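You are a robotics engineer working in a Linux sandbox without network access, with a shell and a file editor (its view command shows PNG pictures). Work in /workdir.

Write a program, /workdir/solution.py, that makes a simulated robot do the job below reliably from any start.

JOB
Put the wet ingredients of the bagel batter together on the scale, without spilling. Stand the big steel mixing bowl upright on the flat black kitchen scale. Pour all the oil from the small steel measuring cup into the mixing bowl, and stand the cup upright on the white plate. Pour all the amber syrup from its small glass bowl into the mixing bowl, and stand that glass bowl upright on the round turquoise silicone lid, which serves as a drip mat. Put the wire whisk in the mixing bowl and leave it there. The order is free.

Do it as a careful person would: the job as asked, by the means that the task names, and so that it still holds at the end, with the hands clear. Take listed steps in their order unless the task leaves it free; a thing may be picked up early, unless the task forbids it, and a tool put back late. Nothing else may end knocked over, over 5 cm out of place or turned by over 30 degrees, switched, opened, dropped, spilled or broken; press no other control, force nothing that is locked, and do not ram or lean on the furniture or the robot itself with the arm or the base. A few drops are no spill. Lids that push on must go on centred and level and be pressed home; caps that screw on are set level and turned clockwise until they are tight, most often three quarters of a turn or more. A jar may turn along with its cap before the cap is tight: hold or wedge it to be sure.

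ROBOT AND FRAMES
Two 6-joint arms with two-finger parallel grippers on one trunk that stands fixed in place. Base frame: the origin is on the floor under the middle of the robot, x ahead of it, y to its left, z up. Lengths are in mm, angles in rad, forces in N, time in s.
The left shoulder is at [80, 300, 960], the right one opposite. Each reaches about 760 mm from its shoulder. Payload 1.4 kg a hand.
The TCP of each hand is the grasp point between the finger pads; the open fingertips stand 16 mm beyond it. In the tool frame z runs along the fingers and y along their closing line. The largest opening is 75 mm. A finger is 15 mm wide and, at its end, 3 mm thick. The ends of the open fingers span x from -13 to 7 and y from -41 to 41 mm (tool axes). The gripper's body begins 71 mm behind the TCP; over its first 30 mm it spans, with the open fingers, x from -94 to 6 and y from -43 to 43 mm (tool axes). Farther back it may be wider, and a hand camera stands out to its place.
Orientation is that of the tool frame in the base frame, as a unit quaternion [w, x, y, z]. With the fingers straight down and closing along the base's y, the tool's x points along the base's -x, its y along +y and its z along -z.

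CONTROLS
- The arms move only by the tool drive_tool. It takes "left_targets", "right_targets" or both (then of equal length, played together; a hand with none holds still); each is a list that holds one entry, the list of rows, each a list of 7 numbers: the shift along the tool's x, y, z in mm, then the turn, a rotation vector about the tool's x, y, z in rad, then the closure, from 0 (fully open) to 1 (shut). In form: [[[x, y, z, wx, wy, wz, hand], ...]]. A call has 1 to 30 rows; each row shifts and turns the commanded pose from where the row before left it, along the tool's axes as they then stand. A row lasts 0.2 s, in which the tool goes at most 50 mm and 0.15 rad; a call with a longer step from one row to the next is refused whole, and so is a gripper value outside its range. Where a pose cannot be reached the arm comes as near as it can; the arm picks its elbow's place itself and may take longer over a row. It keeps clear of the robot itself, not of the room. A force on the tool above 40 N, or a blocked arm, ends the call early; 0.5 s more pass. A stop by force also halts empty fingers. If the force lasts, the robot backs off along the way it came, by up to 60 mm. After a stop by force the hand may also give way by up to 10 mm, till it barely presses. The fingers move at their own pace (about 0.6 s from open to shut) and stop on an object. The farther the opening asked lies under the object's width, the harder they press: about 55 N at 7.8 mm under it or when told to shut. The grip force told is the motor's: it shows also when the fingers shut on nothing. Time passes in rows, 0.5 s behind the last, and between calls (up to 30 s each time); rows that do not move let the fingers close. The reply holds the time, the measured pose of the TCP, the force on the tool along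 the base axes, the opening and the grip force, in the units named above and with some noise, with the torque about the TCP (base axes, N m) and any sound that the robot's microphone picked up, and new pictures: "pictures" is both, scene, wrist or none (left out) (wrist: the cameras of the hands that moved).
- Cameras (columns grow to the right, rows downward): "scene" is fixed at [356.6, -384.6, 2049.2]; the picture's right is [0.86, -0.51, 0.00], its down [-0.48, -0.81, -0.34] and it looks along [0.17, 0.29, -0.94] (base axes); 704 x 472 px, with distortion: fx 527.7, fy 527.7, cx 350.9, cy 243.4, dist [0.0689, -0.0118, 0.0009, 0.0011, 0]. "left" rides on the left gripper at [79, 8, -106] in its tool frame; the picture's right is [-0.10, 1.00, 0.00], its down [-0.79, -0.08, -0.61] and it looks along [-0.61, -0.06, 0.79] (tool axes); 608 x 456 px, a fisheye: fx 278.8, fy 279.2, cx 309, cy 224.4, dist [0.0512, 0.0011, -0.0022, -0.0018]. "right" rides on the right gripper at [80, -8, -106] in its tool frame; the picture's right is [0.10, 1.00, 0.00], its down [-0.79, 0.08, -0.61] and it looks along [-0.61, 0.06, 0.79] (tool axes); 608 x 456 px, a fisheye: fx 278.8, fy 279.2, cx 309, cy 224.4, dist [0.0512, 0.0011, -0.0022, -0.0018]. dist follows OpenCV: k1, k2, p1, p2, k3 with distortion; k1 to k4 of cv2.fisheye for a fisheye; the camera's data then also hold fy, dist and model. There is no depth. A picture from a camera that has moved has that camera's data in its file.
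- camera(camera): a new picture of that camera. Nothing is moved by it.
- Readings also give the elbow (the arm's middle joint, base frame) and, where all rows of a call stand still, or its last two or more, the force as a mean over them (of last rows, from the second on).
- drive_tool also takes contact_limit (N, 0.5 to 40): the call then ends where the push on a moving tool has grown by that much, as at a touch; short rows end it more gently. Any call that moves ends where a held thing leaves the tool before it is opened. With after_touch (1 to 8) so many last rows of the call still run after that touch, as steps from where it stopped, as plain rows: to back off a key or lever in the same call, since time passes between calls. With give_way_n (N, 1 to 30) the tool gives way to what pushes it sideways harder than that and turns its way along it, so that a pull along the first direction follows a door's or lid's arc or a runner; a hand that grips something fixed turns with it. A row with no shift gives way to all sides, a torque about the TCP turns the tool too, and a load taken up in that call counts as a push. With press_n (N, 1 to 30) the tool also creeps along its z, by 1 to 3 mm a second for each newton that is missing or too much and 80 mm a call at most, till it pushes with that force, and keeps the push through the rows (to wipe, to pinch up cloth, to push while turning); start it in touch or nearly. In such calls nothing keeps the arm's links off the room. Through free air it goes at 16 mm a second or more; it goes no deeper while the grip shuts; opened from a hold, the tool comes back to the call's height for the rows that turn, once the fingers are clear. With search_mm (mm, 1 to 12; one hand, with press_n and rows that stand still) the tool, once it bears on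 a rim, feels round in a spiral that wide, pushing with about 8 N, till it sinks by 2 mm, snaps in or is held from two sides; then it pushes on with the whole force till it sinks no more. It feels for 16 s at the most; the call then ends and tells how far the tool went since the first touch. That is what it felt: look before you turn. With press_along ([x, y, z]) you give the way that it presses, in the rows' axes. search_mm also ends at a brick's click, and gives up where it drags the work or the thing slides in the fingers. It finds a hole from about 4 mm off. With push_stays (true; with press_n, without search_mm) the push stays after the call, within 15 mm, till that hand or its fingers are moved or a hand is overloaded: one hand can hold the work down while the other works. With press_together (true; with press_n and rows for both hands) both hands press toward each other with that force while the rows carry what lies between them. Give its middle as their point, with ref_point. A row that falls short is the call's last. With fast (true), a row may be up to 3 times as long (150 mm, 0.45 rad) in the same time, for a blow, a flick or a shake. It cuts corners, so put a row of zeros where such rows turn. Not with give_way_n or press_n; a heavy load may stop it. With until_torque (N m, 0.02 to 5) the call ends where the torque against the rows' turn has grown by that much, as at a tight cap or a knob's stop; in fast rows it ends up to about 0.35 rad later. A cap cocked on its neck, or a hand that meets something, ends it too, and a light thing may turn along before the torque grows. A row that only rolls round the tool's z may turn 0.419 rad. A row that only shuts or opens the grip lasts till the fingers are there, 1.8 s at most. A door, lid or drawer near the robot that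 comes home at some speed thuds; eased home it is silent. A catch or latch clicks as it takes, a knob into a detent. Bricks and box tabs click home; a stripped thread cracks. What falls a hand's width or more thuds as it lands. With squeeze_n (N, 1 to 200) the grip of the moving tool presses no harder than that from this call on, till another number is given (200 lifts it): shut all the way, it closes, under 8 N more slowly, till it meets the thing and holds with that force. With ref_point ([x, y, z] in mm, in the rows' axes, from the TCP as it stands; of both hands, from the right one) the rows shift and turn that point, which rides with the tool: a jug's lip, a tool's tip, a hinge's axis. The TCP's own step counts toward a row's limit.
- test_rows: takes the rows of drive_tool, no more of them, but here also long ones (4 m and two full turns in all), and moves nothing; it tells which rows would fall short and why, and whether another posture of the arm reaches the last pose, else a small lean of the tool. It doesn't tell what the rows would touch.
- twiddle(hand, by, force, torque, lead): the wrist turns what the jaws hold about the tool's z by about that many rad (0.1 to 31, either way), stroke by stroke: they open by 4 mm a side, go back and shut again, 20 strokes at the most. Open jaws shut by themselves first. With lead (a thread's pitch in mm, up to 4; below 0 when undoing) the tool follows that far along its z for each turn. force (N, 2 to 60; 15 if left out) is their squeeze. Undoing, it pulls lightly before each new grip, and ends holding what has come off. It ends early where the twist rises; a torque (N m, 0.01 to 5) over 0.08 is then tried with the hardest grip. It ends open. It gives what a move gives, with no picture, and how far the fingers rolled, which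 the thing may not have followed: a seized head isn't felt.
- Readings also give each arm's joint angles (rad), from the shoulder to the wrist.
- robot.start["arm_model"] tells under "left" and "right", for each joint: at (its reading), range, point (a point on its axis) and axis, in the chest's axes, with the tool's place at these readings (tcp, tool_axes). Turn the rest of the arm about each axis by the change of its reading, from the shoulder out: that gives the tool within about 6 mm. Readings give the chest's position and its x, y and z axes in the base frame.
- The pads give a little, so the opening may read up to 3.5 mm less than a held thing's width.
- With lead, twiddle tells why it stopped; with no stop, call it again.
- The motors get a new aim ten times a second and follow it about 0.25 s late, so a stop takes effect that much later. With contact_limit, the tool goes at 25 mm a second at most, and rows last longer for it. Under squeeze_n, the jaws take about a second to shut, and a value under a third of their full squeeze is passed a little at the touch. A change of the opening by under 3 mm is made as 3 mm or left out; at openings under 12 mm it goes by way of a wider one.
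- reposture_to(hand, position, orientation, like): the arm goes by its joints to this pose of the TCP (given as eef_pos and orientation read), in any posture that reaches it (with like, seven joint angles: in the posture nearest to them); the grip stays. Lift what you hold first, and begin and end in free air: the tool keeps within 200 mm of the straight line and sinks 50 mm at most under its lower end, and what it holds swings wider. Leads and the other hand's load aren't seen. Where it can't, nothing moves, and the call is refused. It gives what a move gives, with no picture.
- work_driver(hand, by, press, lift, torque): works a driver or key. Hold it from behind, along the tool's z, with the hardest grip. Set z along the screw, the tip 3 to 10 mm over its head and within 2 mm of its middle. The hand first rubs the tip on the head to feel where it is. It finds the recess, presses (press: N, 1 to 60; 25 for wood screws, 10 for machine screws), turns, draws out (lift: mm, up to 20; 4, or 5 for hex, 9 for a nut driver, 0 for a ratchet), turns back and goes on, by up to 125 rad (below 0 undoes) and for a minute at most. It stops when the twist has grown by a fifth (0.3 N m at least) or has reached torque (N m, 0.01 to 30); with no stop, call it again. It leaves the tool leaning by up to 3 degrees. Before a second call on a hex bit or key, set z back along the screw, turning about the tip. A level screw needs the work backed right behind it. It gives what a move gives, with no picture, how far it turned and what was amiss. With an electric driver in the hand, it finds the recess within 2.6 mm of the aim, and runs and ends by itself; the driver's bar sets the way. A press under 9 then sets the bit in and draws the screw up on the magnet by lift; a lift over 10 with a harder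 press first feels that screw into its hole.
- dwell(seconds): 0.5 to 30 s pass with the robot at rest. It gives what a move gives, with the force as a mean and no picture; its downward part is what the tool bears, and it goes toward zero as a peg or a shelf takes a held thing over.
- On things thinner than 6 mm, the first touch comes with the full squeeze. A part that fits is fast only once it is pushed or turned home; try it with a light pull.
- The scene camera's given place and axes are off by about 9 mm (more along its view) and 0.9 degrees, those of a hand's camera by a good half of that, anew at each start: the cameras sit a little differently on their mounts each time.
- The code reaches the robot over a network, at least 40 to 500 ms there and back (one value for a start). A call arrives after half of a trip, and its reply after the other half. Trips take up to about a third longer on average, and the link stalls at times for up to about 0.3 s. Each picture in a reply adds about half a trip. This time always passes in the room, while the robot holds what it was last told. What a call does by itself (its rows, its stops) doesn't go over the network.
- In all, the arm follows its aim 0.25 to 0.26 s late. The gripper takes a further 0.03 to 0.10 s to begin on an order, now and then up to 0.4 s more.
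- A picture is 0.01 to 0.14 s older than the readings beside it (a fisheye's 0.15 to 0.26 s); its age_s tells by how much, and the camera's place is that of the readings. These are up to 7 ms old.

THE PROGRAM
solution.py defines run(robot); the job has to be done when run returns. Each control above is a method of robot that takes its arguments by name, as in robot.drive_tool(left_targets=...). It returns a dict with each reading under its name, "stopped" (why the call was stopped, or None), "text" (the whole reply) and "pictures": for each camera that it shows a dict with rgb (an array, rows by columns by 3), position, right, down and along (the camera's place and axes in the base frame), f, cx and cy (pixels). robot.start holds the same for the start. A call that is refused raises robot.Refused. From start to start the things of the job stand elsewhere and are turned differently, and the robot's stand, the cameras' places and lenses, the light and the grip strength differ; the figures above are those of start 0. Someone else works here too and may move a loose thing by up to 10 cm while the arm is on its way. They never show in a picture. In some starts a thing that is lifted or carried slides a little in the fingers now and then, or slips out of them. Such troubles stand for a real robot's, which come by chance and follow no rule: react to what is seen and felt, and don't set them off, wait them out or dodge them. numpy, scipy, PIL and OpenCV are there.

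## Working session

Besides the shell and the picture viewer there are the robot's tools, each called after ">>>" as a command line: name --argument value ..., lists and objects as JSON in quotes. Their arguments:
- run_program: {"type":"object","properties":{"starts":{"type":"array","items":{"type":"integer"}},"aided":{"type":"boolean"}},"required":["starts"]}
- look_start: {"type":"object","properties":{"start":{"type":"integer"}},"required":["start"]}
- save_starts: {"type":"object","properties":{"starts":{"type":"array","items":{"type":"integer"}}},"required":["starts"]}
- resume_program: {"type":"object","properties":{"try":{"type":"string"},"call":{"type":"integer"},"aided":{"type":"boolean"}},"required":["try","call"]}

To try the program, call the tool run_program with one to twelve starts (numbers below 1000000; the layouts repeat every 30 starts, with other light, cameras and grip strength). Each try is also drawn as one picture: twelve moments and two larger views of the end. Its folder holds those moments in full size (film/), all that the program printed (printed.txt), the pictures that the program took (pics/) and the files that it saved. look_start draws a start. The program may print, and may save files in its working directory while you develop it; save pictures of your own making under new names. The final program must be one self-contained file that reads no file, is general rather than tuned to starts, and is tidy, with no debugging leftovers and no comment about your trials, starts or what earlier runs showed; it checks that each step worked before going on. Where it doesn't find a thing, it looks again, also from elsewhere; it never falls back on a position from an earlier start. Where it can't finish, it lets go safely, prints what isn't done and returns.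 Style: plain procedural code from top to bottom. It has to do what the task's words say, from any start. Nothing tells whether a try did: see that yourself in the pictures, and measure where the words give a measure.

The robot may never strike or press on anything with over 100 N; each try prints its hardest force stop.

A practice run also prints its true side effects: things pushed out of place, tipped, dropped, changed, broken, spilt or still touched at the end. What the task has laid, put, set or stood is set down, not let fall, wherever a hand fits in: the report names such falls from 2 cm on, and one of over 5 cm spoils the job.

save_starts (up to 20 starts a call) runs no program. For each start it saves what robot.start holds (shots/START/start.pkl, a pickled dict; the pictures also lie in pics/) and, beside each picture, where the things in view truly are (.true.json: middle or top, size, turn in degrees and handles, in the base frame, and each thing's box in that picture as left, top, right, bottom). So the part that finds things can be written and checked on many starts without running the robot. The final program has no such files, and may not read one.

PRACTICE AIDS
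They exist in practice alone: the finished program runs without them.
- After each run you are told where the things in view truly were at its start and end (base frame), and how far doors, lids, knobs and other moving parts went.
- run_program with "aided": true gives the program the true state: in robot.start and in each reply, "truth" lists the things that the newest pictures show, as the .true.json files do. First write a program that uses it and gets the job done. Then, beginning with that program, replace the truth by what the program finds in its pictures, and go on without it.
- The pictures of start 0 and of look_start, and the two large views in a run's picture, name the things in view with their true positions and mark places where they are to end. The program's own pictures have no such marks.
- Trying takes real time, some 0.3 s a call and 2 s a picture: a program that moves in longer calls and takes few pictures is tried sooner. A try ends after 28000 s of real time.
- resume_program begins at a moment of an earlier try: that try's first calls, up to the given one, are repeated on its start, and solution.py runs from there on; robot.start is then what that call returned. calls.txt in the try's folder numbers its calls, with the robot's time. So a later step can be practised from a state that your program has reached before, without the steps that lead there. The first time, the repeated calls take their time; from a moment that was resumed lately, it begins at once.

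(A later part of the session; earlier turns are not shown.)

```bash
cd /workdir; cat src/d_cam.py src/e_scene.py
```

```text
# ---------------------------------------------------------------- pictures and outlines
# A view is a picture's dict with "axes" (right, down and along as columns) and "lab" added.

RIM = {"bowl": (124.8, 124.0, 4.2, 1.2), "cup": (37.2, 50.6, 1.8, 1.4), "glass": (40.0, 48.0, 2.0, 2.0),
       "lid": (53.0, 16.0, 4.0, 4.0), "plate": (97.0, 18.0, 2.5, 2.0)}  # radius, height, half width, half depth
FLANK = {"bowl": np.array([[76, 19], [100, 45], [114, 75], [120.5, 110]]),
         "cup": np.array([[35.0, 4], [36.2, 46]]),
         "glass": np.array([[23, 2], [31, 10], [36, 19], [39, 29], [40.5, 43]])}
ARC = 6  # points in a piece of outline


def view_of(picture):
    axes = np.array([picture["right"], picture["down"], picture["along"]], float).T
    lab = cv2.cvtColor(cv2.GaussianBlur(np.asarray(picture["rgb"], np.float32) / 255, (0, 0), 0.6), cv2.COLOR_RGB2Lab)
    shown = np.pad(np.ones(np.subtract(lab.shape[:2], 6), np.float32), 3)
    return dict(picture, position=np.array(picture["position"], float), axes=turn(turn_of(axes)), lab=lab, shown=shown)


def scene_view(bot):
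    """A new picture of the scene camera, with the arms marked as not shown."""
    view = view_of(bot["robot"].camera(camera="scene")["pictures"]["scene"])
    view["position"] += bot["scene shift"]
    for arm in bot["arms"]:
        fingers = placed(finger_balls(grip_width(bot, arm)), *hand_pose(bot, arm))
        for middles, radii in (arm_balls(arm, joints(bot, arm)), fingers):
            sizes = (radii + 14) * view["f"] / norm(middles - view["position"])
            for spot, size in zip(pixels(view, middles), sizes):
                cv2.circle(view["shown"], (int(spot[0]), int(spot[1])), int(size), 0, -1)
    return view


def hand_view(bot, arm):
    """A new picture of a hand's camera at rest, placed where that camera truly is."""
    set_opening(bot, arm, arm["opening"], 1, pictures="wrist")
    view, tool = view_of(bot["readings"]["pictures"][arm["name"]]), hand_pose(bot, arm)
    at, axes = hold_of(arm_chain(arm, joints(bot, arm))[5:], (view["position"], view["axes"]))
    view["position"], view["axes"] = thing_pose((at + arm["mount"], axes), tool)
    hide_fingers(view, tool, grip_width(bot, arm))
    return view


def hide_fingers(view, tool, width):
    finger = np.array([[4, 0, 16], [4, 4, 16], [5, 6, 4], [9, 13, -28], [9, 22, -45], [-40, 0, -36], [-80, 0, -60.0]])
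    body = grid([-90, 6], [-45, 45], [-100, -50]).T
    for corners in ((finger + [0, width / 2, 0]) * [1, -1, 1], finger + [0, width / 2, 0], body):
        cv2.fillConvexPoly(view["shown"], cv2.convexHull(np.int32(pixels(view, tool[0] + corners @ tool[1].T))), 0)


def pixels(view, points):
    """Where points of the base frame show in the picture."""
    x, y, z = np.moveaxis((points - view["position"]) @ view["axes"], -1, 0)
    k = view["dist"]
    if view["model"] == "fisheye":
        radial = np.hypot(x, y) + 1e-9
        angle = np.arctan2(radial, z)
        scale = angle * np.polyval([*k[3::-1], 1], angle**2) / radial
        u, v = x * scale, y * scale
    else:
        x, y = x / z, y / z
        square = x * x + y * y
        scale = np.polyval([k[4], k[1], k[0], 1], np.minimum(square, 2)) + 2 * (k[2] * y + k[3] * x)
        u, v = x * scale + k[3] * square, y * scale + k[2] * square
    return np.stack([view["cx"] + view["f"] * u, view["cy"] + view["fy"] * v], -1)


def read_at(image, spots):
    """The image's values at pixel places; zero outside of it."""
    flat = np.nan_to_num(spots.reshape(-1, 2), nan=-9).astype(np.float32)
    padded = np.pad(flat, ((0, -len(flat) % 512), (0, 0))).reshape(-1, 512, 2)
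    values = cv2.remap(image, padded, None, cv2.INTER_LINEAR)
    return values.reshape((-1,) + image.shape[2:])[:len(flat)].reshape(spots.shape[:-1] + image.shape[2:])


def straight_arcs(corners, pieces):
    """Arcs along the line between two corners (... x 2 x 3)."""
    share = np.linspace(0, 1, pieces * ARC).reshape(pieces, ARC, 1)
    return corners[..., None, :1, :] * (1 - share) + corners[..., None, 1:, :] * share


def outline(name, eye):
    """Arcs of a thing's outline in its own frame, for each eye (eyes x arcs x points x 3); NaN where hidden."""
    if name == "scale":
        sides = np.array([[[-98, 84, 16], [98, 84, 16]], [[109, -73, 16], [109, 73, 16.0]]])
        return straight_arcs(np.vstack([sides, sides * [-1, -1, 1]]), 3).reshape(1, -1, ARC, 3)
    radius, height, width, depth = RIM[name]
    facing, eyes = heading_of(eye)[:, None, None], eye[:, None, None]
    beside = name != "glass" and eye[0, 2] < 1.3 * height
    sweep = np.arccos(min(radius / norm(eye[0, :2]), 0.9)) if beside else np.pi
    outward = level(facing + sweep * np.linspace(-1, 1, 12 * ARC, endpoint=False).reshape(12, ARC))
    rim = radius * outward + height * UP
    aside = unit(np.cross(np.cross(UP, outward), rim - eyes))
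    reach = aside * [width, width, depth]
    aside = reach * [width, width, depth] / norm(reach)[..., None] + aside * short_of(norm(reach), norm(rim - eyes) / 480)[..., None]
    if name not in FLANK or eye[0, 2] > 600:
        return np.concatenate([rim - aside] + [rim + aside] * (name in FLANK), 1)

    def past_rim(points):
        """How far from the middle the lines of sight cross the rim's plane."""
        share = (height - points[..., 2:]) / np.maximum(eyes[..., 2:] - points[..., 2:], 1)
        return norm((points + share * (eyes - points)) * FLAT)[..., None]

    z = np.linspace(FLANK[name][0, 1], FLANK[name][-1, 1], 3 * ARC)
    r = np.interp(z, FLANK[name][:, 1], FLANK[name][:, 0])
    graze = (r - np.gradient(r, z) * (z - eye[:, 2:])) / norm(eye[:, :2])[:, None]
    graze = np.arccos(np.where(np.abs(graze) < 1, graze, np.nan))
    flanks = np.concatenate([r[:, None] * level(facing[:, 0] + side * graze) + z[:, None] * UP for side in (1, -1)], 1)
    flanks = flanks.reshape(-1, 6, ARC, 3)
    arcs = [rim - aside, rim + aside, np.where(past_rim(flanks) > radius, flanks, np.nan)]
    if name == "bowl" and not beside:
        floor = 54.5 * outward + 9 * UP
        arcs.append(np.where(past_rim(floor) < radius - width, floor, np.nan))
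    return np.concatenate(arcs, 1)


def slopes_of(view, blur):
    """How steeply the colour changes to the right and downward, with slow changes of the light taken out."""
    band = cv2.GaussianBlur(view["lab"], (0, 0), blur) - 0.6 * cv2.GaussianBlur(view["lab"], (0, 0), 2 * blur + 1.5)
    band *= np.float32([1.3, 1.95, 1.95]) * np.float32(blur + 1)
    return [cv2.Sobel(band, cv2.CV_32F, *order, scale=1 / 8) for order in ((1, 0), (0, 1))]


def in_picture(view, spots):
    return (read_at(view["shown"], spots) > 0.99).all(-1)


def edge_strength(view, slopes, arcs):
    """How clearly and evenly the picture changes across each arc, from 0 to 1."""
    spots = pixels(view, arcs)
    tangent = unit(np.gradient(spots, axis=-2)).astype(np.float32)
    across, down = (read_at(slope, spots) for slope in slopes)
    over = across * tangent[..., 1:] - down * tangent[..., :1]
    along = across * tangent[..., :1] + down * tangent[..., 1:]
    signal = norm(over.mean(-2))
    noise = np.sqrt((over.var(-2) + (along**2).mean(-2)).sum(-1))
    return np.where(in_picture(view, spots), signal / (signal + noise + 3), 0.2)


def fit_pose(view, name, guess, spread, pivot=None, samples=500):
    """The pose that fits a thing's outline best near a guess, and how well it does (0 to 1).

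    The spread tells how far it may be shifted along the guess's axes (mm), and turned about
    these axes through the pivot (degrees).
    """
    spread, pivot = np.array(spread, float) * [1, 1, 1, DEG, DEG, DEG], guess[0] if pivot is None else pivot

    def pose(x):
        swing = turn(x[..., 3:] * spread[3:] @ guess[1].T)
        return pivot + apply(swing, guess[0] - pivot) + x[..., :3] * spread[:3] @ guess[1].T, swing @ guess[1]

    def arcs(x):
        at, axes = pose(x)
        return outline(name, apply(inverse(axes), view["position"] - at)) @ inverse(axes)[:, None] + at[:, None, None]

    free, best = (spread > 0) * 1.0, np.zeros(6)
    for blur, count, share in ((2.5, samples, 1.0) if view["model"] == "fisheye" else (1.0, 100, 1.0), (0.7, 200, 0.3)):
        slopes = slopes_of(view, blur)
        best = search(lambda x: 0.006 * (x**2).sum(-1) - edge_strength(view, slopes, arcs(x)).mean(-1),
                      best, share * free, 12, count)[0]
    shown = in_picture(view, pixels(view, arcs(best[None])))
    return pose(best), edge_strength(view, slopes, arcs(best[None]))[shown].sum() / max(shown.sum(), 0.4 * shown.size)


def fit_handle(view, guess, leeway):
    """The whisk's pose, most likely within the leeway of a guess, and how well it fits: its handle shows streaks, stone does not."""
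    cells = np.stack(np.meshgrid(np.arange(-190, 190, 1.5), np.arange(-130, 130, 1.5), [0.0], indexing="ij"), -1)[:, :, 0]
    best = guess, 0
    for yaw in np.arange(-24, 25, 2) * DEG:
        axes = about(2, yaw) @ guess[1]
        points = guess[0] + guess[1] @ WHISK_HANDLE + cells @ axes.T
        spots = pixels(view, points + 5 * UP)
        free = cv2.erode(np.float32(read_at(view["shown"], spots) > 0.99), np.ones((7, 5)))
        light = np.log(read_at(view["lab"], spots)[..., 0] + 10)
        along, across = (cv2.blur(np.abs(cv2.Sobel(light, -1, *order)), (3, 5)) for order in ((0, 1), (1, 0)))
        streak = free * (across - along) / (across + along + 0.1)
        strip = cv2.blur(streak, (7, 73))
        beside = np.maximum(np.roll(strip, 13, 1), np.roll(strip, -13, 1)).clip(0)
        behind = np.roll(cv2.blur(streak, (11, 13)), 47, 0)
        score = cv2.blur(streak, (11, 73)) - 0.5 * beside - 0.2 * behind - 0.15 * (norm(cells) > 1.5 * leeway)
        score *= points[..., 0] > COUNTER_EDGE + 15
        if score.max() > best[1]:
            best = (points.reshape(-1, 3)[score.argmax()] - axes @ WHISK_HANDLE, axes), score.max()
    return best


def calibrate_mount(bot, arm):
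    """Find from the open fingers in its picture how far a hand's camera sits off its given place."""
    back = np.linspace(1, 44, 3 * ARC).reshape(3, ARC)
    outer = np.stack([4 + 0.1 * back, np.interp(back, [0, 12, 44], [3.95, 5.1, 11.2]), 16 - back], -1)
    inner = np.stack([0.5 - 0.75 * back, 0 * back - 0.7, 16 - back], -1)
    best = 0
    for posture in (PARKED, PARKED - [0, 0, 0, 0.5, 0, 0], PARKED + [0.7, 0, 0, 0, 0, 0]):
        follow(bot, arm, posture)
        view, (position, axes) = hand_view(bot, arm), hand_pose(bot, arm)
        view["shown"][3:-3, 3:-3] = 1
        finger = np.vstack([outer, inner]) + [0, grip_width(bot, arm) / 2, 0]
        edges, slopes = np.vstack([finger, finger * [1, -1, 1]]), slopes_of(view, 1.0)
        shift, cost = search(lambda x: -edge_strength(view, slopes, position + (edges + x[:, None, None]) @ axes.T).mean(-1),
                             np.zeros(3), np.full(3, 6), 12, 400)
        if -cost > best:
            best, arm["mount"] = -cost, arm["mount"] - shift
        if best > 0.65:
            break
    follow(bot, arm, PARKED)


# ---------------------------------------------------------------- finding things from above

CELL = 3.0
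MAP = np.stack(np.meshgrid(np.arange(300, 930, CELL), np.arange(-850, 850, CELL), [0.0], indexing="ij"), -1)[:, :, 0]
PATTERN = {  # cue, its height, the band that shows it, the band around it that does not
    "bowl": ("steel", 122, (92, 116), (122, 140)), "scale": ("dark", 16, (-90, -5), (5, 18)),
    "plate": ("white", 16, (0, 92), (106, 118)), "lid": ("teal", 18, (0, 50), (62, 72)),
    "glass": ("amber", 17, (0, 27), (38, 50)), "cup": ("olive", 18, (0, 24), (45, 56)),
}
LEAST_MATCH = {"bowl": 0.45, "scale": 0.45, "plate": 0.45, "lid": 0.7, "glass": 0.5, "cup": 0.6, "whisk": 0.65}
CLEAR_OUTLINE = 0.33


def ramp(value, low, high):
    return np.clip((value - low) / (high - low), 0, 1)


def cues_of(view):
    """Images of how well each pixel matches a kind of surface, judged against the counter."""
    stone = pixels(view, MAP[40:180:2, 160:400:2] + COUNTER * UP)
    stone = stone[read_at(view["shown"], stone) > 0.99]
    base = np.median(read_at(view["lab"], stone), axis=0)
    light = view["lab"][..., 0] / base[0]
    a, b = (view["lab"][..., i] - base[i] * light for i in (1, 2))
    rough = np.sqrt(cv2.GaussianBlur((light - cv2.GaussianBlur(light, (0, 0), 1.5))**2, (0, 0), 1.5))
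    smooth = ramp(rough / np.median(read_at(rough, stone)), 0.7, 0.35)
    dark = ramp(light, 0.85, 0.6)
    cues = {"dark": dark, "steel": np.maximum(dark, smooth) if view["model"] == "fisheye" else dark,
            "white": smooth * ramp(light, 1.0, 1.12), "teal": ramp(-a - 0.3 * b, 4, 11),
            "amber": ramp(b, 32, 48), "olive": ramp(b - 1.5 * a, 5, 13) * ramp(b, 48, 38),
            "grey": ramp(np.hypot(a, b), 16, 10), "light": light}
    return {name: cue.astype(np.float32) for name, cue in cues.items()}


def free_cells(view, things, height):
    """Cells of the map at this height which neither the arms nor the things hide."""
    free = cv2.erode(read_at(view["shown"], pixels(view, MAP + height * UP)), np.ones((3, 3))) > 0.99
    for name, (at, axes) in things.items():
        top = at[2] + HEIGHT[name]
        if top > height and name != "whisk":
            share = (view["position"][2] - top) / (view["position"][2] - height)
            local = (view["position"] * (1 - share) + MAP * share - at) * FLAT @ axes + UP * (HEIGHT[name] - 1)
            free &= norm(local[..., :2]) > RADIUS[name] + 2 if name != "scale" else distance_to(name, local) > 2
    return free


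def best_cell(scores, near, farthest):
    """Middle, index and score of the best cell of a stack of maps, on the counter or near a place."""
    allowed = (MAP[..., 0] > COUNTER_EDGE - 10) & (MAP[..., 0] < farthest)
    if near is not None:
        allowed &= norm((MAP - near) * FLAT) < 220
    scores = np.where(allowed, scores, -1)
    index, row, column = np.unravel_index(scores.argmax(), scores.shape)
    return MAP[row, column], index, scores.max()


def mean_over(image, cells):
    """For each cell of a map, the mean over a pattern of cells around it."""
    return cv2.filter2D(np.float32(image), -1, np.float32(cells / cells.sum()))


def pattern_cells(yaw):
    steps = np.arange(-66, 67) * CELL
    return np.stack(np.meshgrid(steps, steps, indexing="ij"), -1) @ about(2, yaw)[:2, :2]


def find_by_surface(view, cues, name, others, near):
    """A thing's rough pose and how well it matches, by a patch of its colour and size."""
    cue, height, *bands = PATTERN[name]
    floor = COUNTER if near is None else near[2]
    free = free_cells(view, others, floor + height)
    image = free * read_at(cues[cue], pixels(view, MAP + (floor + height) * UP))
    yaws, scores = np.arange(-30, 31, 6) * DEG if name == "scale" else np.zeros(1), []
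    for yaw in yaws:
        out = box_distance(np.abs(pattern_cells(yaw)) - SCALE_HALF) if name == "scale" else norm(pattern_cells(yaw))
        parts = [(out >= low) & (out < high) for low, high in bands]
        inside, around = (mean_over(image, part) / (0.3 + 0.7 * mean_over(free, part)) for part in parts)
        scores.append(inside - around)
    at, index, score = best_cell(np.array(scores), near, BACK_ROW - 10)
    return (at + floor * UP, about(2, yaws[index])), score


def find_whisk(view, cues, others, near):
    """The whisk's handle is a bright, even bar on speckled stone; its wires streak on from one end."""
    light, grey = (read_at(cues[cue], pixels(view, MAP + (COUNTER + 14) * UP)) for cue in ("light", "grey"))
    free = free_cells(view, others, COUNTER + 14)
    bright = grey * ramp(100 * light / (cv2.medianBlur(np.uint8(np.clip(100 * light, 0, 255)), 21) + 1.0), 1.0, 1.2)
    slope = np.stack([cv2.Sobel(light, -1, 0, 1), cv2.Sobel(light, -1, 1, 0)], -1)
    slope /= np.median(norm(slope[40:180][free[40:180]]))
    yaws, scores = np.arange(0, 180, 3) * DEG, []
    for yaw in yaws:
        lengthwise, crosswise = np.moveaxis(np.abs(slope @ about(2, yaw)[:2, :2]), -1, 0)
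        bar = np.where(free, bright + ramp(lengthwise, 0.7, 0.1), 0.8)
        streak = free * grey * (crosswise - lengthwise) / (crosswise + lengthwise + 0.5)
        along, across = np.moveaxis(pattern_cells(yaw), -1, 0)
        middle, short = np.abs(across) < 4.5, np.abs(along) < 56
        left, right = (mean_over(bar, short & (np.abs(across - aside) < 6)) for aside in (19, -19))
        ends = mean_over(bar, middle & (np.abs(np.abs(along) - 69) < 7))
        handle = 0.5 * mean_over(bar, middle & short) - 0.4 * np.maximum(left, right) - 0.1 * ends
        for way in (1, -1):
            wires = mean_over(streak, np.abs(across) < np.interp(way * along, [64, 170, 198], [6, 28, 20], 0, 0))
            scores.append(handle + 2 * np.minimum(wires, 0.17))
    at, index, score = best_cell(np.array(scores), near, 720)
    yaw = yaws[index // 2] + np.pi * (index % 2)
    return (at + 78 * level(yaw) + (COUNTER + WHISK_HEIGHT) * UP, about(2, yaw) @ about(1, -WHISK_SLOPE)), score


def find_by_rim(view, name, things):
    """An emptied vessel shows no colour, so its rim is sought; away from its last place it has to be clearer."""
    last, axes = things[name]
    cells = MAP[(norm((MAP - last) * FLAT) < 130) & (MAP[..., 0] < max(BACK_ROW - 20, last[0] + 10))]
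    at = standing(things, name, (cells, axes))[0]
    rim = at[:, None, None] + outline(name, view["position"] - last[None])
    clarity = edge_strength(view, slopes_of(view, 1.0), rim).mean(-1) - 0.08 * ramp(norm(at - last), 12, 40)
    return (at[clarity.argmax()], axes), clarity.max()


def find_bar(view, hub, edge, shifts):
    """The heading in which a bar with this edge stands out from a hub, and how clearly it shows."""
    yaws, shifts = grid(np.arange(0, 360, 2) * DEG, shifts)
    arcs = straight_arcs(np.array([edge, np.multiply(edge, [1, -1, 1])]), 3).reshape(-1, ARC, 3)
    arcs = (arcs + shifts[:, None, None, None] * [0, 1, 0]) @ inverse(about(2, yaws))[:, None]
    strength = edge_strength(view, slopes_of(view, 0.7), hub + arcs).mean(-1)
    return yaws[strength.argmax()], strength.max()


def leaning_whisk(bowl, heading, roll=0.0):
    """The whisk's pose with its wires on the mixing bowl's floor and its handle on the rim."""
    axes = about(2, heading) @ about(1, WHISK_LEAN) @ about(0, roll)
    return bowl + 32 * level(heading) + 32 * UP - axes @ WHISK_BALLOON, axes


def find(bot, view, cues, name):
    """A thing's pose in a view from above, or None if it does not show."""
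    things = bot["things"]
    held = {arm["holds"]: thing_pose(arm["hold"], hand_pose(bot, arm)) for arm in bot["arms"] if arm["holds"]}
    others, near = without({**things, **held}, name), things[name][0] if name in things else None
    if name == "whisk":
        if near is not None and near[2] > COUNTER + 40 and "bowl" in things:
            heading, clarity = find_bar(view, things["bowl"][0], [[72, 9, 108], [158, 9, 163]], np.arange(-18, 19, 6))
            if clarity > CLEAR_OUTLINE:
                return leaning_whisk(things["bowl"][0], heading + np.pi)
        pose, match = find_whisk(view, cues, others, near)
        return pose if match > LEAST_MATCH[name] else None
    pose, match = find_by_surface(view, cues, name, others, near)
    if match > LEAST_MATCH[name]:
        bot["emptied"].discard(name)
    elif name in bot["emptied"] and name in things:
        pose, clarity = find_by_rim(view, name, things)
        if clarity < CLEAR_OUTLINE:
            return None
    else:
        return None
    at, axes = fit_pose(view, name, standing(things, name, pose), (6, 6, 0, 0, 0, 3 * (name == "scale")))[0]
    return at, about(2, find_bar(view, at, [[50, 8, 50], [118, 9, 50]], [0])[0]) if name == "cup" else axes
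```

```bash
cd /workdir; cat src/f_plan.py
```

```text
# ---------------------------------------------------------------- planning grips, rests and pours

WALL = {"bowl": (123.0, 21 * DEG, 26), "cup": (36.5, 2 * DEG, 13), "glass": (39.5, 7 * DEG, 13)}  # radius, flare, depth
OPENING = {"bowl": 62.0, "cup": 46.0, "glass": 48.0, "whisk": 56.0}
BEARABLE_LEAN = {"bowl": 2 * DEG, "cup": 5 * DEG, "glass": 8 * DEG}
POUR_TILTS = {"cup": (33, 54, 76, 97, 118, 18), "glass": (42, 61, 80, 99, 118, 18)}  # degrees; nothing flows before the first
POUR_RADIUS = 90.0
RISES = (0, 35, 75)


def pinch(name, thing, side, x):
    """Tool poses that pinch a vessel's wall, the holds that come of it, and how awkward they are.

    The fingers run along the wall, one way or the other by `side`. x holds the heading from the
    pinch to the vessel's middle, the fingers' dip, and their lean, twist and shift against the wall.
    """
    radius, flare, depth = WALL[name]
    heading, dip, lean, twist, shift = np.moveaxis(x[..., :5], -1, 0)
    inward, cos, sin = level(heading), np.cos(dip)[..., None], np.sin(dip)[..., None]
    down, along = inward * np.sin(flare) - UP * np.cos(flare), side * np.cross(inward, UP)
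    ahead, under = cos * along + sin * down, cos * down - sin * along
    axes = np.stack([under, np.cross(ahead, under), ahead], -1)
    pivot = thing[0] + UP * HEIGHT[name] - radius * inward + depth / 3 * down
    lever = depth * (2 / 3 * down + 0.45 * along * cos / np.maximum(sin, 0.3)) - 16 * ahead
    swing = about(2, twist) @ turn(side * along * lean[..., None])
    pose = pivot + apply(swing, lever + 30 * shift[..., None] * axes[..., 1]), swing @ axes
    awkward = (lean**2 + twist**2) / BEARABLE_LEAN[name]**2 + (dip / DEG - 33)**2 / 36 + 36 * shift**2
    return pose, hold_of((pivot + lever, axes), thing), awkward


def handle_grip(name, thing, side, x):
    """As pinch, for the whisk's handle; x holds the fingers' slant along it and their roll about it."""
    slant, roll = x[..., 0], x[..., 1]
    axes = thing[1] @ about(0, roll) @ about(1, slant) @ np.diag([-side, side, -1.0])
    pose = thing[0] + thing[1] @ WHISK_GRIP - 6 * axes[..., 2], axes
    return pose, hold_of(pose, thing), (slant / DEG / 12)**2 + (roll / DEG / 5)**2


def grip_of(name, thing, side, x):
    return (handle_grip if name == "whisk" else pinch)(name, thing, side, x)


def sinking_cost(arm, things, name, pose, front=None):
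    """What speaks against tool poses that are reached from above; the light mixing bowl gets a wide berth."""
    q, cost = strain(arm, pose, things, front, 24, RISES)
    if name == "bowl":
        return cost
    balls = arm_balls(arm, np.stack([raised(arm, q, rise) for rise in RISES]))
    return cost + 4 * short_of(gap(*balls, {"bowl": things["bowl"]}, False).min(0), 16)


def grip_cost(arm, things, name, pose):
    """What speaks against these tool poses for a grip; the fingers need play on their way down."""
    fingers, radii = placed(finger_balls(OPENING[name]), *pose)
    room = gap(fingers, radii, without(things, name), counter=name != "whisk")
    cost = sinking_cost(arm, things, name, pose) + 4 * short_of(room, 5) + 0.5 * short_of(room, 15)
    if name == "whisk":
        return cost
    play = gap(fingers + np.arange(0, 36, 7)[:, None, None, None] * UP, radii, {name: things[name]}, False).min(0)
    return cost + 4 * short_of(play, 7) + 0.7 * short_of(play, 12)


def rest_of(name, things, y):
    """Poses of a thing in its place and their awkwardness; y holds its heading, then its shift and tilt, or the whisk's roll."""
    if name == "whisk":
        return leaning_whisk(things["bowl"][0], y[..., 0], y[..., 1]), 0
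    shift, tilt = (np.concatenate([part, 0 * part[..., :1]], -1) for part in (60 * y[..., 1:3], 0.3 * y[..., 3:5]))
    rest = seat_of(things, name) + shift, turn(tilt) @ about(2, y[..., 0])
    return rest, (norm(shift) / 4)**2 + (norm(tilt) / DEG / 2)**2


def rest_cost(arm, things, name, hold, y):
    rest, awkward = rest_of(name, things, y)
    cost = sinking_cost(arm, without(things, name), name, holding_pose(hold, *rest), finger_balls(OPENING[name]))
    room = gap(*placed(shell_balls(name), *rest), without(things, name, TARGET[name]), False)
    return cost + awkward + 4 * short_of(room, 6) + 0.3 * short_of(room, 30)


def plan_grip(things, name, arm, side, guess=None):
    """The parameters and the cost of the best grip from which the thing can also be put in its place."""
    def cost(x):
        pose, hold, awkward = grip_of(name, things[name], side, x)
        stray = 0 if guess is None else 60 * ((x - guess)[:, :5]**2).sum(-1)
        return awkward + stray + grip_cost(arm, things, name, pose) + rest_cost(arm, things, name, hold, x[:, 5:])

    if guess is not None:
        return search(cost, guess, np.full(10, 0.06))
    facing = heading_of(things[name][0] - arm["base"]) + side * np.pi / 2
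    first, second = ([0], [0]) if name == "whisk" else (facing + np.array([-0.8, -0.4, 0, 0.4]) * side, [0.55])
    starts = grid(first, second, [0], [0], [0], np.arange(0, 6.2, 0.3), [0], [0], [0], [0]).T
    return search(cost, starts, np.full(10, 0.2), 18, 300)


def choose_grip(arms, things, name):
    """Cost, arm, side and parameters of the best grip. A vessel has to pour from it, best of all inward."""
    options = [(250, None, None, None)]
    for arm, side in itertools.product(arms, (1, -1)):
        if max(norm(things[place][0] - arm["base"]) for place in (name, TARGET[name])) < 900:
            x, cost = plan_grip(things, name, arm, side)
            if name in POUR_TILTS and cost < options[0][0]:
                off = plan_pour(without(things, name), dict(arm, holds=name, hold=grip_of(name, things[name], side, x)[1]))[1]
                cost += 5 * (side != arm["side"]) + short_of(45, off) + 50 * short_of(POUR_RADIUS - 5, off)
            options.append((cost + norm(things[name][0] - arm["base"]) / 100, arm, side, x))
    return min(options, key=lambda option: option[0])


def plan_rest(things, arm, guess=None):
    """Parameters and joint angles that put the held thing in its place."""
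    name, hold = arm["holds"], arm["hold"]
    starts = grid(np.arange(0, 6.2, 0.15), [0], [0], [0], [0]).T if guess is None else guess
    y = search(lambda y: rest_cost(arm, things, name, hold, y) + (0 if guess is None else 60 * ((y - guess)**2).sum(-1)),
               starts, np.full(5, 0.15 if guess is None else 0.05))[0]
    return y, solve_arm(arm, *holding_pose(hold, *rest_of(name, things, y)[0]))[0]


def plan_aloft(things, arm, pose, height):
    """Joint angles that hold a thing upright so high above a pose, or nearer by if that is too far."""
    def lifted(y):
        goal = pose[0] + height * UP + y[..., 1:] * [100, 100, height], about(2, y[..., 0]) @ pose[1]
        q, cost = strain(arm, holding_pose(arm["hold"], *goal), things, finger_balls(12))
        return q, cost + 4 * short_of(gap(*placed(shell_balls(arm["holds"]), *goal), things, False), min(height, 15))

    y = search(lambda y: lifted(y)[1] + 15 * (y**2).sum(-1) + 100 * short_of(y[:, 3], 0), np.zeros(4), np.full(4, 0.4))[0]
    return lifted(y)[0]


def plan_look(things, arm, name, spot, distance, steepness, near):
    """Joint angles near the given ones from which the hand's camera has a free view of a thing at a spot."""
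    front, banking = front_balls(arm), tool_pose(arm, near)[1][2, 1]
    aside = -0.25 * np.sign(arm["hold"][0][1]) if arm["holds"] else 0
    shares, in_the_way = np.linspace(0.1, 0.8, 12), without(things, name, "scale", "whisk")

    def cost(q):
        position, axes = tool_pose(arm, q)
        eye = position + axes @ [80, 0, -106]
        sight = spot - eye
        x, y, z = apply(inverse(axes), unit(sight)).T
        aim = (np.arctan2(-x, z) / DEG - 19)**2 / 9 + ((y - aside) / 0.15)**2 + ((axes[:, 2, 1] - banking) / 0.08)**2
        slant = short_of(np.arcsin(-unit(sight)[:, 2]) / DEG, steepness)**2 / 4
        blocked = short_of(gap(eye[:, None] + shares[:, None] * sight[:, None], 12 + 40 * shares, in_the_way, False), 0)
        return (4 * strain(arm, (position, axes), things, front, 40)[1] + aim + slant + 2 * blocked
                + ((norm(sight) - distance) / 20)**2 + (norm((q - near) * LEVERS) / 80)**2)

    return search(cost, near, np.full(6, 0.3), 16, 240)[0]


def plan_pour(things, arm):
    """Joint angles that tip the held vessel ever farther, and how far its lip strays from the mixing bowl's middle."""
    name, hold, bowl, front = arm["holds"], arm["hold"], things["bowl"][0], front_balls(arm)
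    away = heading_of(hold[1].T @ hold[0])

    def tipped(tilt, plan):
        """A plan holds the lip's place on the rim, the heading of the pour and the lip's position."""
        axes = about(2, plan[..., 1]) @ about(1, tilt * DEG) @ about(2, -plan[..., 0])
        lip = RADIUS[name] * level(plan[..., 0]) + HEIGHT[name] * UP
        pose = holding_pose(hold, plan[..., 2:] - apply(axes, lip), axes)
        q, cost = strain(arm, pose, things, front, 30)
        return q, cost + 0.3 * short_of(placed(front, *pose)[0][..., 2].min(-1), bowl[2] + HEIGHT["bowl"] + 22)

    def cost(plan):
        off = norm((plan[:, 2:] + 12 * level(plan[:, 1]) - bowl) * FLAT)
        change = (((plan - before) / [0.1, 0.1, 12, 12, 12])**2).sum(-1)
        return (4 * tipped(tilt, plan)[1] + 40 * short_of(1.0, np.abs(plan[:, 0] - away))
                + (off / (12 if tilt > 30 else 40))**2 + 0.15 * plan[:, 4] + (1 if plans else 0.1) * change)

    plans = {}
    for tilt in POUR_TILTS[name]:
        facing = heading_of(bowl - arm["base"]) + away - heading_of(hold[1][2])
        before = plans[min(plans, key=lambda other: abs(other - tilt))] if plans else np.r_[away, facing, bowl + 180 * UP]
        plans[tilt] = search(cost, before, [0.3, 0.3, 30, 30, 20], 16, 240)[0]
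    stops = np.array([tipped(tilt, plans[tilt])[0] for tilt in sorted(plans)])
    off = max(norm((plan[2:] - bowl) * FLAT) for tilt, plan in plans.items() if tilt > 30)
    return stops, off if room_around(arm, stops, things, front).min() > 4 else np.inf
```

```bash
cd /workdir; cat src/g_job.py
```

```text
# ---------------------------------------------------------------- keeping track of the things

FAR_OUTLINE = {"bowl": 0.36, "cup": 0.37, "glass": 0.42, "lid": 0.46, "plate": 0.46}
NEAR_OUTLINE = {"cup": 0.33, "glass": 0.3, "lid": 0.42, "plate": 0.38}
FAINT_OUTLINE = 0.3  # enough for a vessel that the scene camera shows in the same place
LEAST_WIDTH = 1.5
HOLD_SPREAD = {"bowl": (5, 5, 10, 9, 9, 0), "cup": (4, 4, 5, 7, 7, 0), "glass": (3, 3, 4, 5, 5, 0)}
GRIP_WIDTHS = {"bowl": (LEAST_WIDTH, 22), "cup": (LEAST_WIDTH, 15), "glass": (LEAST_WIDTH, 15), "whisk": (16, 26)}


def look(bot, view, *names):
    """Renew the places of those things that show in a view; returns the names of those that do not."""
    cues, hidden = cues_of(view), []
    for name in names:
        pose = find(bot, view, cues, name)
        if pose is None:
            hidden.append(name)
        else:
            bot["things"][name] = pose
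    return hidden


def look_from_hands(bot, name):
    """Look for a thing from above with the hands' cameras, first where it was seen last."""
    things = bot["things"]
    last = [things[name][0]] if name in things else []
    for spot in last + list(grid([470, 700], [-360, -120, 120, 360], [COUNTER]).T):
        arm = min(bot["arms"], key=lambda arm: norm(spot - arm["base"]))
        near = np.r_[arm["side"] * heading_of(spot - arm["base"]), 0.4, 1.5, 1.1, PARKED[4:]]
        travel(bot, arm, plan_look(things, arm, name, spot, 400, 58, near))
        hidden = look(bot, hand_view(bot, arm), name)
        park(bot, arm)
        if not hidden:
            return True
    return False


def survey(bot):
    """With both arms parked, find all things anew, but for a target that is covered by what stands on it."""
    covered = [TARGET[name] for name, pose in bot["things"].items() if name in PROFILE and on_target(pose)]
    for name in look(bot, scene_view(bot), *without(LEAST_MATCH, *covered)):
        if name not in bot["lost"] and not look_from_hands(bot, name):
            bot["lost"].add(name)
        if name in bot["lost"]:
            bot["things"].pop(name, None)


def check_place(bot, name):
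    """Make sure from above that a thing has not been moved; tells whether it shows at all."""
    before = bot["things"][name]
    hidden = look(bot, scene_view(bot), name)
    if norm((bot["things"][name][0] - before[0]) * FLAT) > 20:
        raise Setback(f"the {name} has been moved")
    bot["things"][name] = before
    return not hidden


def sight(bot, arm, name, spread, least):
    """Fit a standing thing's outline in the hand's picture, after a check from above.

    Its height and uprightness are known, so they tell how the hand truly lies. What is left over
    corrects the thing's place, and with it all that the scene camera has given.
    """
    seen = check_place(bot, name)
    view, (position, tool), guess = hand_view(bot, arm), hand_pose(bot, arm), bot["things"][name]
    (at, axes), clarity = fit_pose(view, name, guess, spread, position)
    if clarity > (FAINT_OUTLINE if seen and name in PROFILE else least):
        righting = turn(np.cross(axes[:, 2], UP))
        shift = position + righting @ (at - position) - guess[0]
        arm["skew"], arm["sag"] = arm["skew"] @ tool.T @ righting @ tool, arm["sag"] + shift[2]
        bot["scene shift"] = bot["scene shift"] + shift * FLAT
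        bot["things"].update({other: (pose[0] + shift * FLAT, pose[1]) for other, pose in bot["things"].items()})
    elif not seen:
        raise Setback(f"the {name} does not show where it was")


def sight_whisk(bot, arm, least, leeway):
    """Correct the whisk's place from the hand's picture."""
    before = bot["things"]["whisk"]
    pose, match = fit_handle(hand_view(bot, arm), before, leeway)
    if match < least or norm(pose[0] - before[0] + (pose[1] - before[1]) @ WHISK_GRIP) > leeway:
        raise Setback("the whisk does not show where it was")
    bot["things"]["whisk"] = pose


def sight_from_afar(bot, arm, name, q):
    """On the way to these joint angles, stop where the hand's camera shows a thing well, and sight it."""
    things = bot["things"]
    if name == "whisk":
        travel(bot, arm, raised(arm, q, 110))
        sight_whisk(bot, arm, 0.48, 150)
    else:
        top, steepness = things[name][0] + HEIGHT[name] * UP, 54 if name == "bowl" else 33
        travel(bot, arm, plan_look(things, arm, name, top, 150 + 1.3 * RADIUS[name], steepness, raised(arm, q, 90)))
        sight(bot, arm, name, (16, 16, 6, 3, 3, 0), FAR_OUTLINE[name])


def sight_from_near(bot, arm, name):
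    """Sight a thing once more from just above it. The mixing bowl is too big for that, and it hides the scale."""
    if name == "whisk":
        sight_whisk(bot, arm, 0.45, 30)
    elif name == "bowl":
        check_place(bot, name)
    elif name != "scale":
        sight(bot, arm, name, (6, 6, 4, 1.5, 1.5, 0), NEAR_OUTLINE[name])


def in_hand(bot, arm):
    return arm["holds"] is not None and grip_width(bot, arm) > LEAST_WIDTH


def check_hold(bot, arm):
    if not in_hand(bot, arm):
        raise Setback(f"the {arm['holds']} has slipped out of the hand")


def measure_hold(bot, arm):
    """Correct a vessel's hold from pictures, since it may turn or slide between the fingers."""
    name = arm["holds"]
    check_hold(bot, arm)
    if name == "whisk":
        return
    view, tool = hand_view(bot, arm), hand_pose(bot, arm)
    pose, clarity = fit_pose(view, name, thing_pose(arm["hold"], tool), HOLD_SPREAD[name], tool[0], 2500)
    if name == "bowl":
        pose, clarity = fit_pose(scene_view(bot), name, pose, (12, 12, 0, 0, 0, 0))
    if clarity > CLEAR_OUTLINE:
        arm["hold"] = hold_of(tool, pose)


def grip_depth(arm):
    """How far the fingertips reach down the wall of the held vessel."""
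    at, axes = arm["hold"]
    return HEIGHT[arm["holds"]] - ([0, 0, 16] - at) @ axes[:, 2]


# ---------------------------------------------------------------- taking, pouring and putting


def hover(bot, arm, q, height):
    travel(bot, arm, raised(arm, q, height + 5))
    settle(bot, arm, raised(arm, q, height), 4)


def let_go(bot, arm):
    """Open the fingers, and note where the thing is left."""
    name, pose = arm["holds"], thing_pose(arm["hold"], hand_pose(bot, arm))
    arm["holds"], bot["things"][name] = None, pose if name == "whisk" else standing(bot["things"], name, pose)
    set_opening(bot, arm, OPENING[name], 5)


def set_down(bot, arm, q):
    """From just above these joint angles, lower the held thing, give its weight over and let go."""
    settle(bot, arm, raised(arm, q, 25), 3)
    check_hold(bot, arm)
    lower(bot, arm, tool_pose(arm, q)[0][2], 6)
    follow(bot, arm, raised(arm, joints(bot, arm), -16), 0.25)
    let_go(bot, arm)


def take(bot, name):
    """Grip a thing and lift it; returns the arm that holds it."""
    things = bot["things"]
    arm, side, x = choose_grip(bot["arms"], things, name)[1:]
    if arm is None:
        raise Setback(f"the {name} is out of reach")

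    def grip(guess=None):
        x[:] = plan_grip(things, name, arm, side, guess)[0]
        return solve_arm(arm, *grip_of(name, things[name], side, x)[0])[0]

    set_opening(bot, arm, OPENING[name], 1)
    sight_from_afar(bot, arm, name, grip(x.copy()))
    hover(bot, arm, grip(), 50)
    sight_from_near(bot, arm, name)
    settle(bot, arm, raised(arm, grip(x.copy()), 40))
    lower(bot, arm, grip_of(name, things[name], side, x)[0][0][2] - 25 * (name == "whisk"))
    if name == "whisk":
        sight_whisk(bot, arm, 0.33, 20)
    pose, hold, _ = grip_of(name, things[name], side, x)
    missed = hand_pose(bot, arm)[0] - pose[0]
    if missed[2] > (25 if name == "whisk" else 9):
        arm["berth"] = min(arm["berth"] + 4, 8)
        raise Setback(f"the fingers did not get down around the {name}")
    arm["holds"], arm["hold"] = name, (hold[0] - pose[1].T @ missed * [1, 0, name != "whisk"], hold[1])
    arm["taken from"] = things.pop(name)
    set_opening(bot, arm, 0, 5)
    if not GRIP_WIDTHS[name][0] < grip_width(bot, arm) < GRIP_WIDTHS[name][1]:
        let_go(bot, arm)
        raise Setback(f"the fingers missed the {name}")
    lift = np.array([raised(arm, arm["aim"], 25), plan_aloft(things, arm, arm["taken from"], 65)])
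    follow(bot, arm, raised(arm, lift, LOAD_SAG[name]), 0.35)
    measure_hold(bot, arm)
    if name in WALL and grip_depth(arm) < 0.3 * WALL[name][2]:
        raise Setback(f"the {name} hangs by its very rim")
    return arm


def pour(bot, arm):
    """Tip the held vessel over the mixing bowl, let it drain and right it again."""
    name = arm["holds"]
    look(bot, scene_view(bot), "bowl")
    stops, off = plan_pour(bot["things"], arm)
    if off > POUR_RADIUS:
        raise Setback(f"there is no safe way to pour from the {name}")
    travel(bot, arm, stops[0])
    settle(bot, arm, stops[0], 6)
    check_place(bot, "bowl")
    check_hold(bot, arm)
    stops += arm["aim"] - stops[0]
    try:
        follow(bot, arm, stops[1:], 0.25)
        bot["readings"] = bot["robot"].dwell(seconds=DRAIN_TIME[name])
        bot["emptied"].add(name)
    finally:
        follow(bot, arm, stops[norm((stops - arm["aim"]) * LEVERS).argmin()::-1], 0.5)


def put(bot, arm):
    """Set the held thing down in its place."""
    things, name, target = bot["things"], arm["holds"], TARGET[arm["holds"]]
    check_hold(bot, arm)
    if not on_target(arm["taken from"]):
        look(bot, scene_view(bot), target)
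    if name in DRAIN_TIME:
        sight_from_afar(bot, arm, target, plan_rest(things, arm)[1])
        measure_hold(bot, arm)
    plan, rest = plan_rest(things, arm)
    hover(bot, arm, rest, 35)
    sight_from_near(bot, arm, target)
    measure_hold(bot, arm)
    set_down(bot, arm, plan_rest(things, arm, plan)[1])


def deliver(bot, arm):
    """Empty the held thing if it is to pour, and put it in its place; both are tried up to three times."""
    for _ in range(3):
        try:
            if is_full(bot, arm["holds"]):
                pour(bot, arm)
            put(bot, arm)
        except Setback as trouble:
            print("Setback:", trouble)
        if not in_hand(bot, arm):
            return


def clear_hands(bot):
    """Set back what could not be delivered, draw the fingers off and park the arms."""
    for arm in bot["arms"]:
        if in_hand(bot, arm):
            back = plan_aloft(bot["things"], arm, arm["taken from"], 0)
            hover(bot, arm, back, 35)
            set_down(bot, arm, back)
        if arm["holds"]:
            let_go(bot, arm)
        if norm(arm["aim"] - PARKED) > 0.01:
            follow(bot, arm, raised(arm, arm["aim"], 75), 0.4)
            park(bot, arm)


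# ---------------------------------------------------------------- the job

STEPS = {"bowl": "stand the mixing bowl on the scale", "glass": "pour the syrup and stand its bowl on the lid",
         "cup": "pour the oil and stand its cup on the plate", "whisk": "put the whisk in the mixing bowl"}


def new_bot(robot):
    bot = {"robot": robot, "readings": robot.start, "arms": [], "things": {}, "scene shift": np.zeros(3),
           "emptied": set(), "lost": set()}
    for name, side in (("left", -1), ("right", 1)):
        arm = {"name": name, "side": side, "base": BASES[name], "skew": np.eye(3), "sag": USUAL_SAG,
               "mount": np.zeros(3), "berth": 0, "opening": FULL_OPENING, "holds": None}
        bot["arms"].append(dict(arm, aim=joints(bot, arm)))
    return bot


def get_ready(bot, arm):
    """Draw an arm back from the counter, then up and out of the scene camera's view."""
    follow(bot, arm, [arm["aim"] + [0, -0.25, 0.25, 0, 0, 0], np.r_[arm["aim"][0], PARKED[1:]], PARKED])
    calibrate_mount(bot, arm)
    anchor(bot, arm, PARKED)


def open_steps(bot):
    return [name for name in STEPS if not in_place(bot["things"], name) or is_full(bot, name)]


def run(robot):
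    bot, tries = new_bot(robot), dict.fromkeys(STEPS, 0)
    for arm in bot["arms"]:
        try:
            get_ready(bot, arm)
        except (Setback, robot.Refused) as trouble:
            print("Setback:", trouble)
    for _ in range(24):
        try:
            clear_hands(bot)
            survey(bot)
            names = [name for name in open_steps(bot) if tries[name] < 5 and {"bowl", name, TARGET[name]} <= set(bot["things"])]
            if not names:
                break
            tries[names[0]] += 1
            deliver(bot, take(bot, names[0]))
        except (Setback, robot.Refused) as trouble:
            print("Setback:", trouble)
    for name in open_steps(bot):
        print("Not done:", STEPS[name])
    if not open_steps(bot):
        print("All four steps are done.")
```

```bash
cd /workdir; cat dev/t51.py; cat dev/t49.py; cat dev/dbg.py; cat dev/show.sh; ls runs | tail -20
```

```text
exec(open('/workdir/dev/lib.py').read())
# t51.py NAME SPREAD0 variants...
name=sys.argv[1]; s0=float(sys.argv[2]); V=[eval(a) for a in sys.argv[3:]]; R=[]
for d in sorted(glob.glob('/workdir/runs/02[39]_start*')):
    L=pickle.load(open(d+'/log.pkl','rb'))
    for e in [e for e in L if e['kind']=='fit' and e['name']==name and e['spread'][0]==s0]:
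        v=unpack(e['view']); row=[]; txt=''; P=[]
        for f,c in [(e['pose'],e['score'])]+[fit_pose(v,name,e['guess'],s[:6],e['pivot'],s[6]) for s in V]:
            top=f[0]+f[1][:,2]*HEIGHT[name]-e['guess'][0]-UP*HEIGHT[name]; P.append(top); row+=[c]
            txt+=f" | {c:.2f} {top.round()} {tilt_of(f[1])/DEG:3.1f}"
        R.append(row)
        if np.ptp(P,axis=0).max()>3: print(d[-11:],round(e['t']),txt,flush=True)
R=np.array(R); np.set_printoptions(precision=3); print(name,len(R),'mean',R.mean(0),'min',R.min(0))
exec(open('/workdir/dev/lib.py').read())
import re
name=sys.argv[1]; V=[eval(a) for a in sys.argv[2:]]; R=[]
for d in sorted(glob.glob('/workdir/runs/023_start*')+glob.glob('/workdir/runs/016_start*')):
    L=pickle.load(open(d+'/log.pkl','rb'))
    tl=[int(m) for m in re.findall(r"hold "+name+r".*'tilt': (\d+)",open(d+'/dbg.txt').read())]
    F=[e for e in L if e['kind']=='fit' and e['name']==name and e['spread'][0]==3]
    if len(tl)!=len(F): continue
    for e,tt in zip(F,tl):
        v=unpack(e['view']); T=e['truth'][name]; row=[]; txt=''
        mid=lambda p:p[0]+p[1][:,2]*HEIGHT[name]/2
        for f,c in [(e['pose'],e['score'])]+[fit_pose(v,name,e['guess'],s[:6],e['pivot'],s[6]) for s in V]:
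            err=mid(f)-(T[0]+UP*HEIGHT[name]/2); row+=[c,norm(err),abs(tilt_of(f[1])/DEG-tt)]
            txt+=f" | {c:.2f} {err.round()} {tilt_of(f[1])/DEG:3.0f}"
        R.append(row)
        if np.ptp(row[2::3])>3: print(d[-11:],round(e['t']),'true tilt',tt,txt,flush=True)
R=np.array(R); np.set_printoptions(precision=2); print(name,len(R),'mean',R.mean(0),'\nmax',R.max(0),'\nmin',R.min(0))


# ======== debug layer
np.set_printoptions(precision=1,suppress=True,linewidth=200)
LOG=[]; BOT=[None]; TRUTH={}
def _now(): return BOT[0]['readings']['time'] if BOT[0] else 0
_OUT=[None]
def _say(*a):
    if _OUT[0] is None: _OUT[0]=open('dbg.txt','w')
    print(f'[{_now():5.1f}]',*a,file=_OUT[0],flush=True)
def _moved(raw):
    held=[a['holds'] for a in BOT[0]['arms']] if BOT[0] else []
    for n,p in true_things(raw).items():
        o=TRUTH.get('T',{}).get(n)
        if o is not None and n not in held and norm(p[0]-o[0])>4: _say('  ** TRUE MOVE',n,(p[0]-o[0]).round(),'to',p[0].round(),_tiltof(raw,n))
def _tiltof(raw,name):
    for t in raw:
        if NAMES.get(t['name'])==name: return {k:v for k,v in t.items() if k not in('name','box','size','handles','centre','top')}
class _Robot:
    def __init__(s,r): s.r=r; s.start=r.start; s.Refused=r.Refused; s.n=0
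    def __getattr__(s,n):
        def f(**k):
            o=getattr(s.r,n)(**k); s.n+=1
            if o.get('truth') and o.get('pictures'):
                _moved(o['truth']); TRUTH['raw']=o['truth']; TRUTH['T']=dict(TRUTH.get('T',{}),**true_things(o['truth']))
            if o.get('stopped'): _say('STOPPED',n,o['stopped'])
            return o
        return f
def _wrap(name,before=None,after=None):
    f=globals()[name]
    def g(*a,**k):
        b=before(*a,**k) if before else None
        o=f(*a,**k)
        if after: after(o,b,*a,**k)
        return o
    globals()[name]=g
def _err(name,pose):
    T=TRUTH.get('T',{})
    return (pose[0]-T[name][0]).round() if name in T else ''
def _tilt(name):
    for t in TRUTH.get('raw',[]):
        if NAMES.get(t['name'])==name: return {k:v for k,v in t.items() if k not in('name','box','size','handles','centre','top')}
LAST={}
def _pack(v): return dict({k:x for k,x in v.items() if k!='lab'},shown=np.packbits(v['shown']>0))
def _fit(o,b,view,name,guess,spread,pivot=None,samples=0):
    LAST['score']=o[1]
    if view['model']=='fisheye':
        LOG.append({'kind':'fit','t':_now(),'view':_pack(view),'name':name,'guess':guess,'spread':spread,'pivot':pivot,'pose':o[0],'score':o[1],'truth':TRUTH.get('T')})
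_wrap('fit_pose',after=_fit)
def _sv(o,b,bot):
    LOG.append({'kind':'scene','t':_now(),'view':_pack(o),'things':dict(bot['things']),'arms':[dict(a) for a in bot['arms']],'readings':{k:v for k,v in bot['readings'].items() if k not in('pictures',)},'truth':TRUTH.get('T')})
_wrap('scene_view',after=_sv)
_wrap('find_by_surface',after=lambda o,b,*a:LAST.update(match=o[1]))
_wrap('find_by_rim',after=lambda o,b,*a:_say('    rim',round(o[1],2)))
_wrap('find_whisk',after=lambda o,b,*a:LAST.update(match=o[1]))
def _find(o,b,bot,view,cues,name):
    old=bot['things'].get(name)
    _say('  find',view['model'][:4],name,f"match {LAST['match']:.2f}",'NONE' if o is None else f"edge {LAST.get('score',0):.2f} at {o[0].round()} err {_err(name,o)} moved {'' if old is None else (o[0]-old[0]).round()}")
_wrap('find',after=_find)
def _sight(o,b,bot,arm,name,*a):
    _say('  sight',name,f"{LAST['score']:.2f} shift",(bot['things'][name][0]-b).round(),'skew',turn_of(arm['skew'])/DEG,f"sag {arm['sag']:.1f}",'err',_err(name,bot['things'][name]))
_wrap('sight',before=lambda bot,arm,name,*a:bot['things'][name][0],after=_sight)
def _fh(o,b,view,guess,*a):
    T=TRUTH.get('T',{}).get('whisk'); g=lambda p:p[0]+p[1]@WHISK_GRIP
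    _say('  handle',f"{o[1]:.2f} shift",((g(o[0])-g(guess))@guess[1])[:2].round(),'err',((g(o[0])-g(T))@T[1])[:2].round() if T else '')
    LOG.append({'kind':'handle','t':_now(),'view':_pack(view),'name':'whisk','guess':guess,'pose':o[0],'score':o[1],'truth':TRUTH.get('T')})
_wrap('fit_handle',after=_fh)
_wrap('find_bar',after=lambda o,b,v,hub,edge,sh:len(sh)>1 and _say('    leaning',round(o[1],2)))
def _mh(o,b,bot,arm):
    if arm['holds']=='whisk': return
    p=thing_pose(arm['hold'],hand_pose(bot,arm)); p0=thing_pose(b,hand_pose(bot,arm))
    _say('  hold',arm['holds'],f"{LAST['score']:.2f} w {grip_width(bot,arm)} d {grip_depth(arm):.0f} change",(arm['hold'][0]-b[0]).round(),(turn_of(arm['hold'][1]@b[1].T)/DEG).round(),'err before',_err(arm['holds'],p0),'after',_err(arm['holds'],p),f"tilt {tilt_of(p0[1])/DEG:.0f}->{tilt_of(p[1])/DEG:.0f}",_tilt(arm['holds']))
_wrap('measure_hold',before=lambda bot,arm:arm['hold'],after=_mh)
_wrap('choose_grip',after=lambda o,b,arms,things,name:_say('GRIP',name,round(o[0],1),*([o[1]['name'],o[2],(o[3][:4]/DEG).round()] if o[1] else [])))
_wrap('new_bot',after=lambda o,b,r:BOT.__setitem__(0,o))
_wrap('calibrate_mount',after=lambda o,b,bot,arm:_say('mount',arm['name'],arm['mount']))
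def _settle(o,b,bot,arm,goal,*a):
    p,w=hand_pose(bot,arm),tool_pose(arm,goal)
    _say('  settle',bot['robot'].n-b,'calls, off',(p[0]-w[0]),f"{norm(turn_of(p[1].T@w[1]))/DEG:.1f} deg")
_wrap('settle',before=lambda bot,*a:bot['robot'].n,after=_settle)
_wrap('lower',before=lambda bot,*a:bot['robot'].n,after=lambda o,b,bot,arm,h,*a:_say('  lower',bot['robot'].n-b,f"calls, left {hand_pose(bot,arm)[0][2]-h:.1f} lag {hand_pose(bot,arm)[0][2]-tool_pose(arm,arm['aim'])[0][2]:.1f}"))
def _anchor(bot,arm,q):
    if q is not PARKED: _say('  ANCHOR aim',(arm['aim']/DEG).round(),'read',(q/DEG).round(),bot['readings']['text'][:900])
_wrap('anchor',before=_anchor)
_wrap('check_place',before=lambda bot,name:_say('  CHECK',name))
_wrap('let_go',before=lambda bot,arm:_say('  width',grip_width(bot,arm)))
for _n in ('take','pour','put','let_go','park','look_from_hands'):
    _wrap(_n,before=(lambda n:lambda bot,*a:_say(n.upper(),*[x if isinstance(x,str) else x['name'] for x in a],'call',bot['robot'].n))(_n))
_print=print
def print(*a,**k):
    if not k: _say('PRINT',*a); _print(f'[{_now():.0f}]',*a)
    else: _print(*a,**k)
_run=run
def run(robot):
    try: _run(_Robot(robot))
    finally: pickle.dump(LOG,open('log.pkl','wb'))
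_wrap('plan_pour',after=lambda o,b,things,arm:arm is not None and any(arm is a for a in BOT[0]['arms']) and _say('  pour plan off',round(o[1])))
#!/bin/bash
# show.sh RUN START [from] [to]
grep -a "^\[" /workdir/runs/$(printf %03d $1)_start$2/dbg.txt | cut -c1-185 | awk -v a=${3:-0} -v b=${4:-9999} '/^\[/{t=substr($0,2,index($0,"]")-2)+0} t>=a&&t<=b' | awk '/CHECK/{c=1;next} /find/{if(c||/NONE/)print; c=0; next} / rim /{next} {print}' | grep -v "PARK\|mount" | sed "s/'foot_top_z'//; s/err before/eb/"
023_start26
023_start5
023_start9
024_start23
025_start23
025_start5
025_start9
026_start10
026_start20
026_start26
026_start9
027_start10
028_start10
029_start1
029_start10
029_start20
029_start23
029_start26
029_start9
030_start1
```

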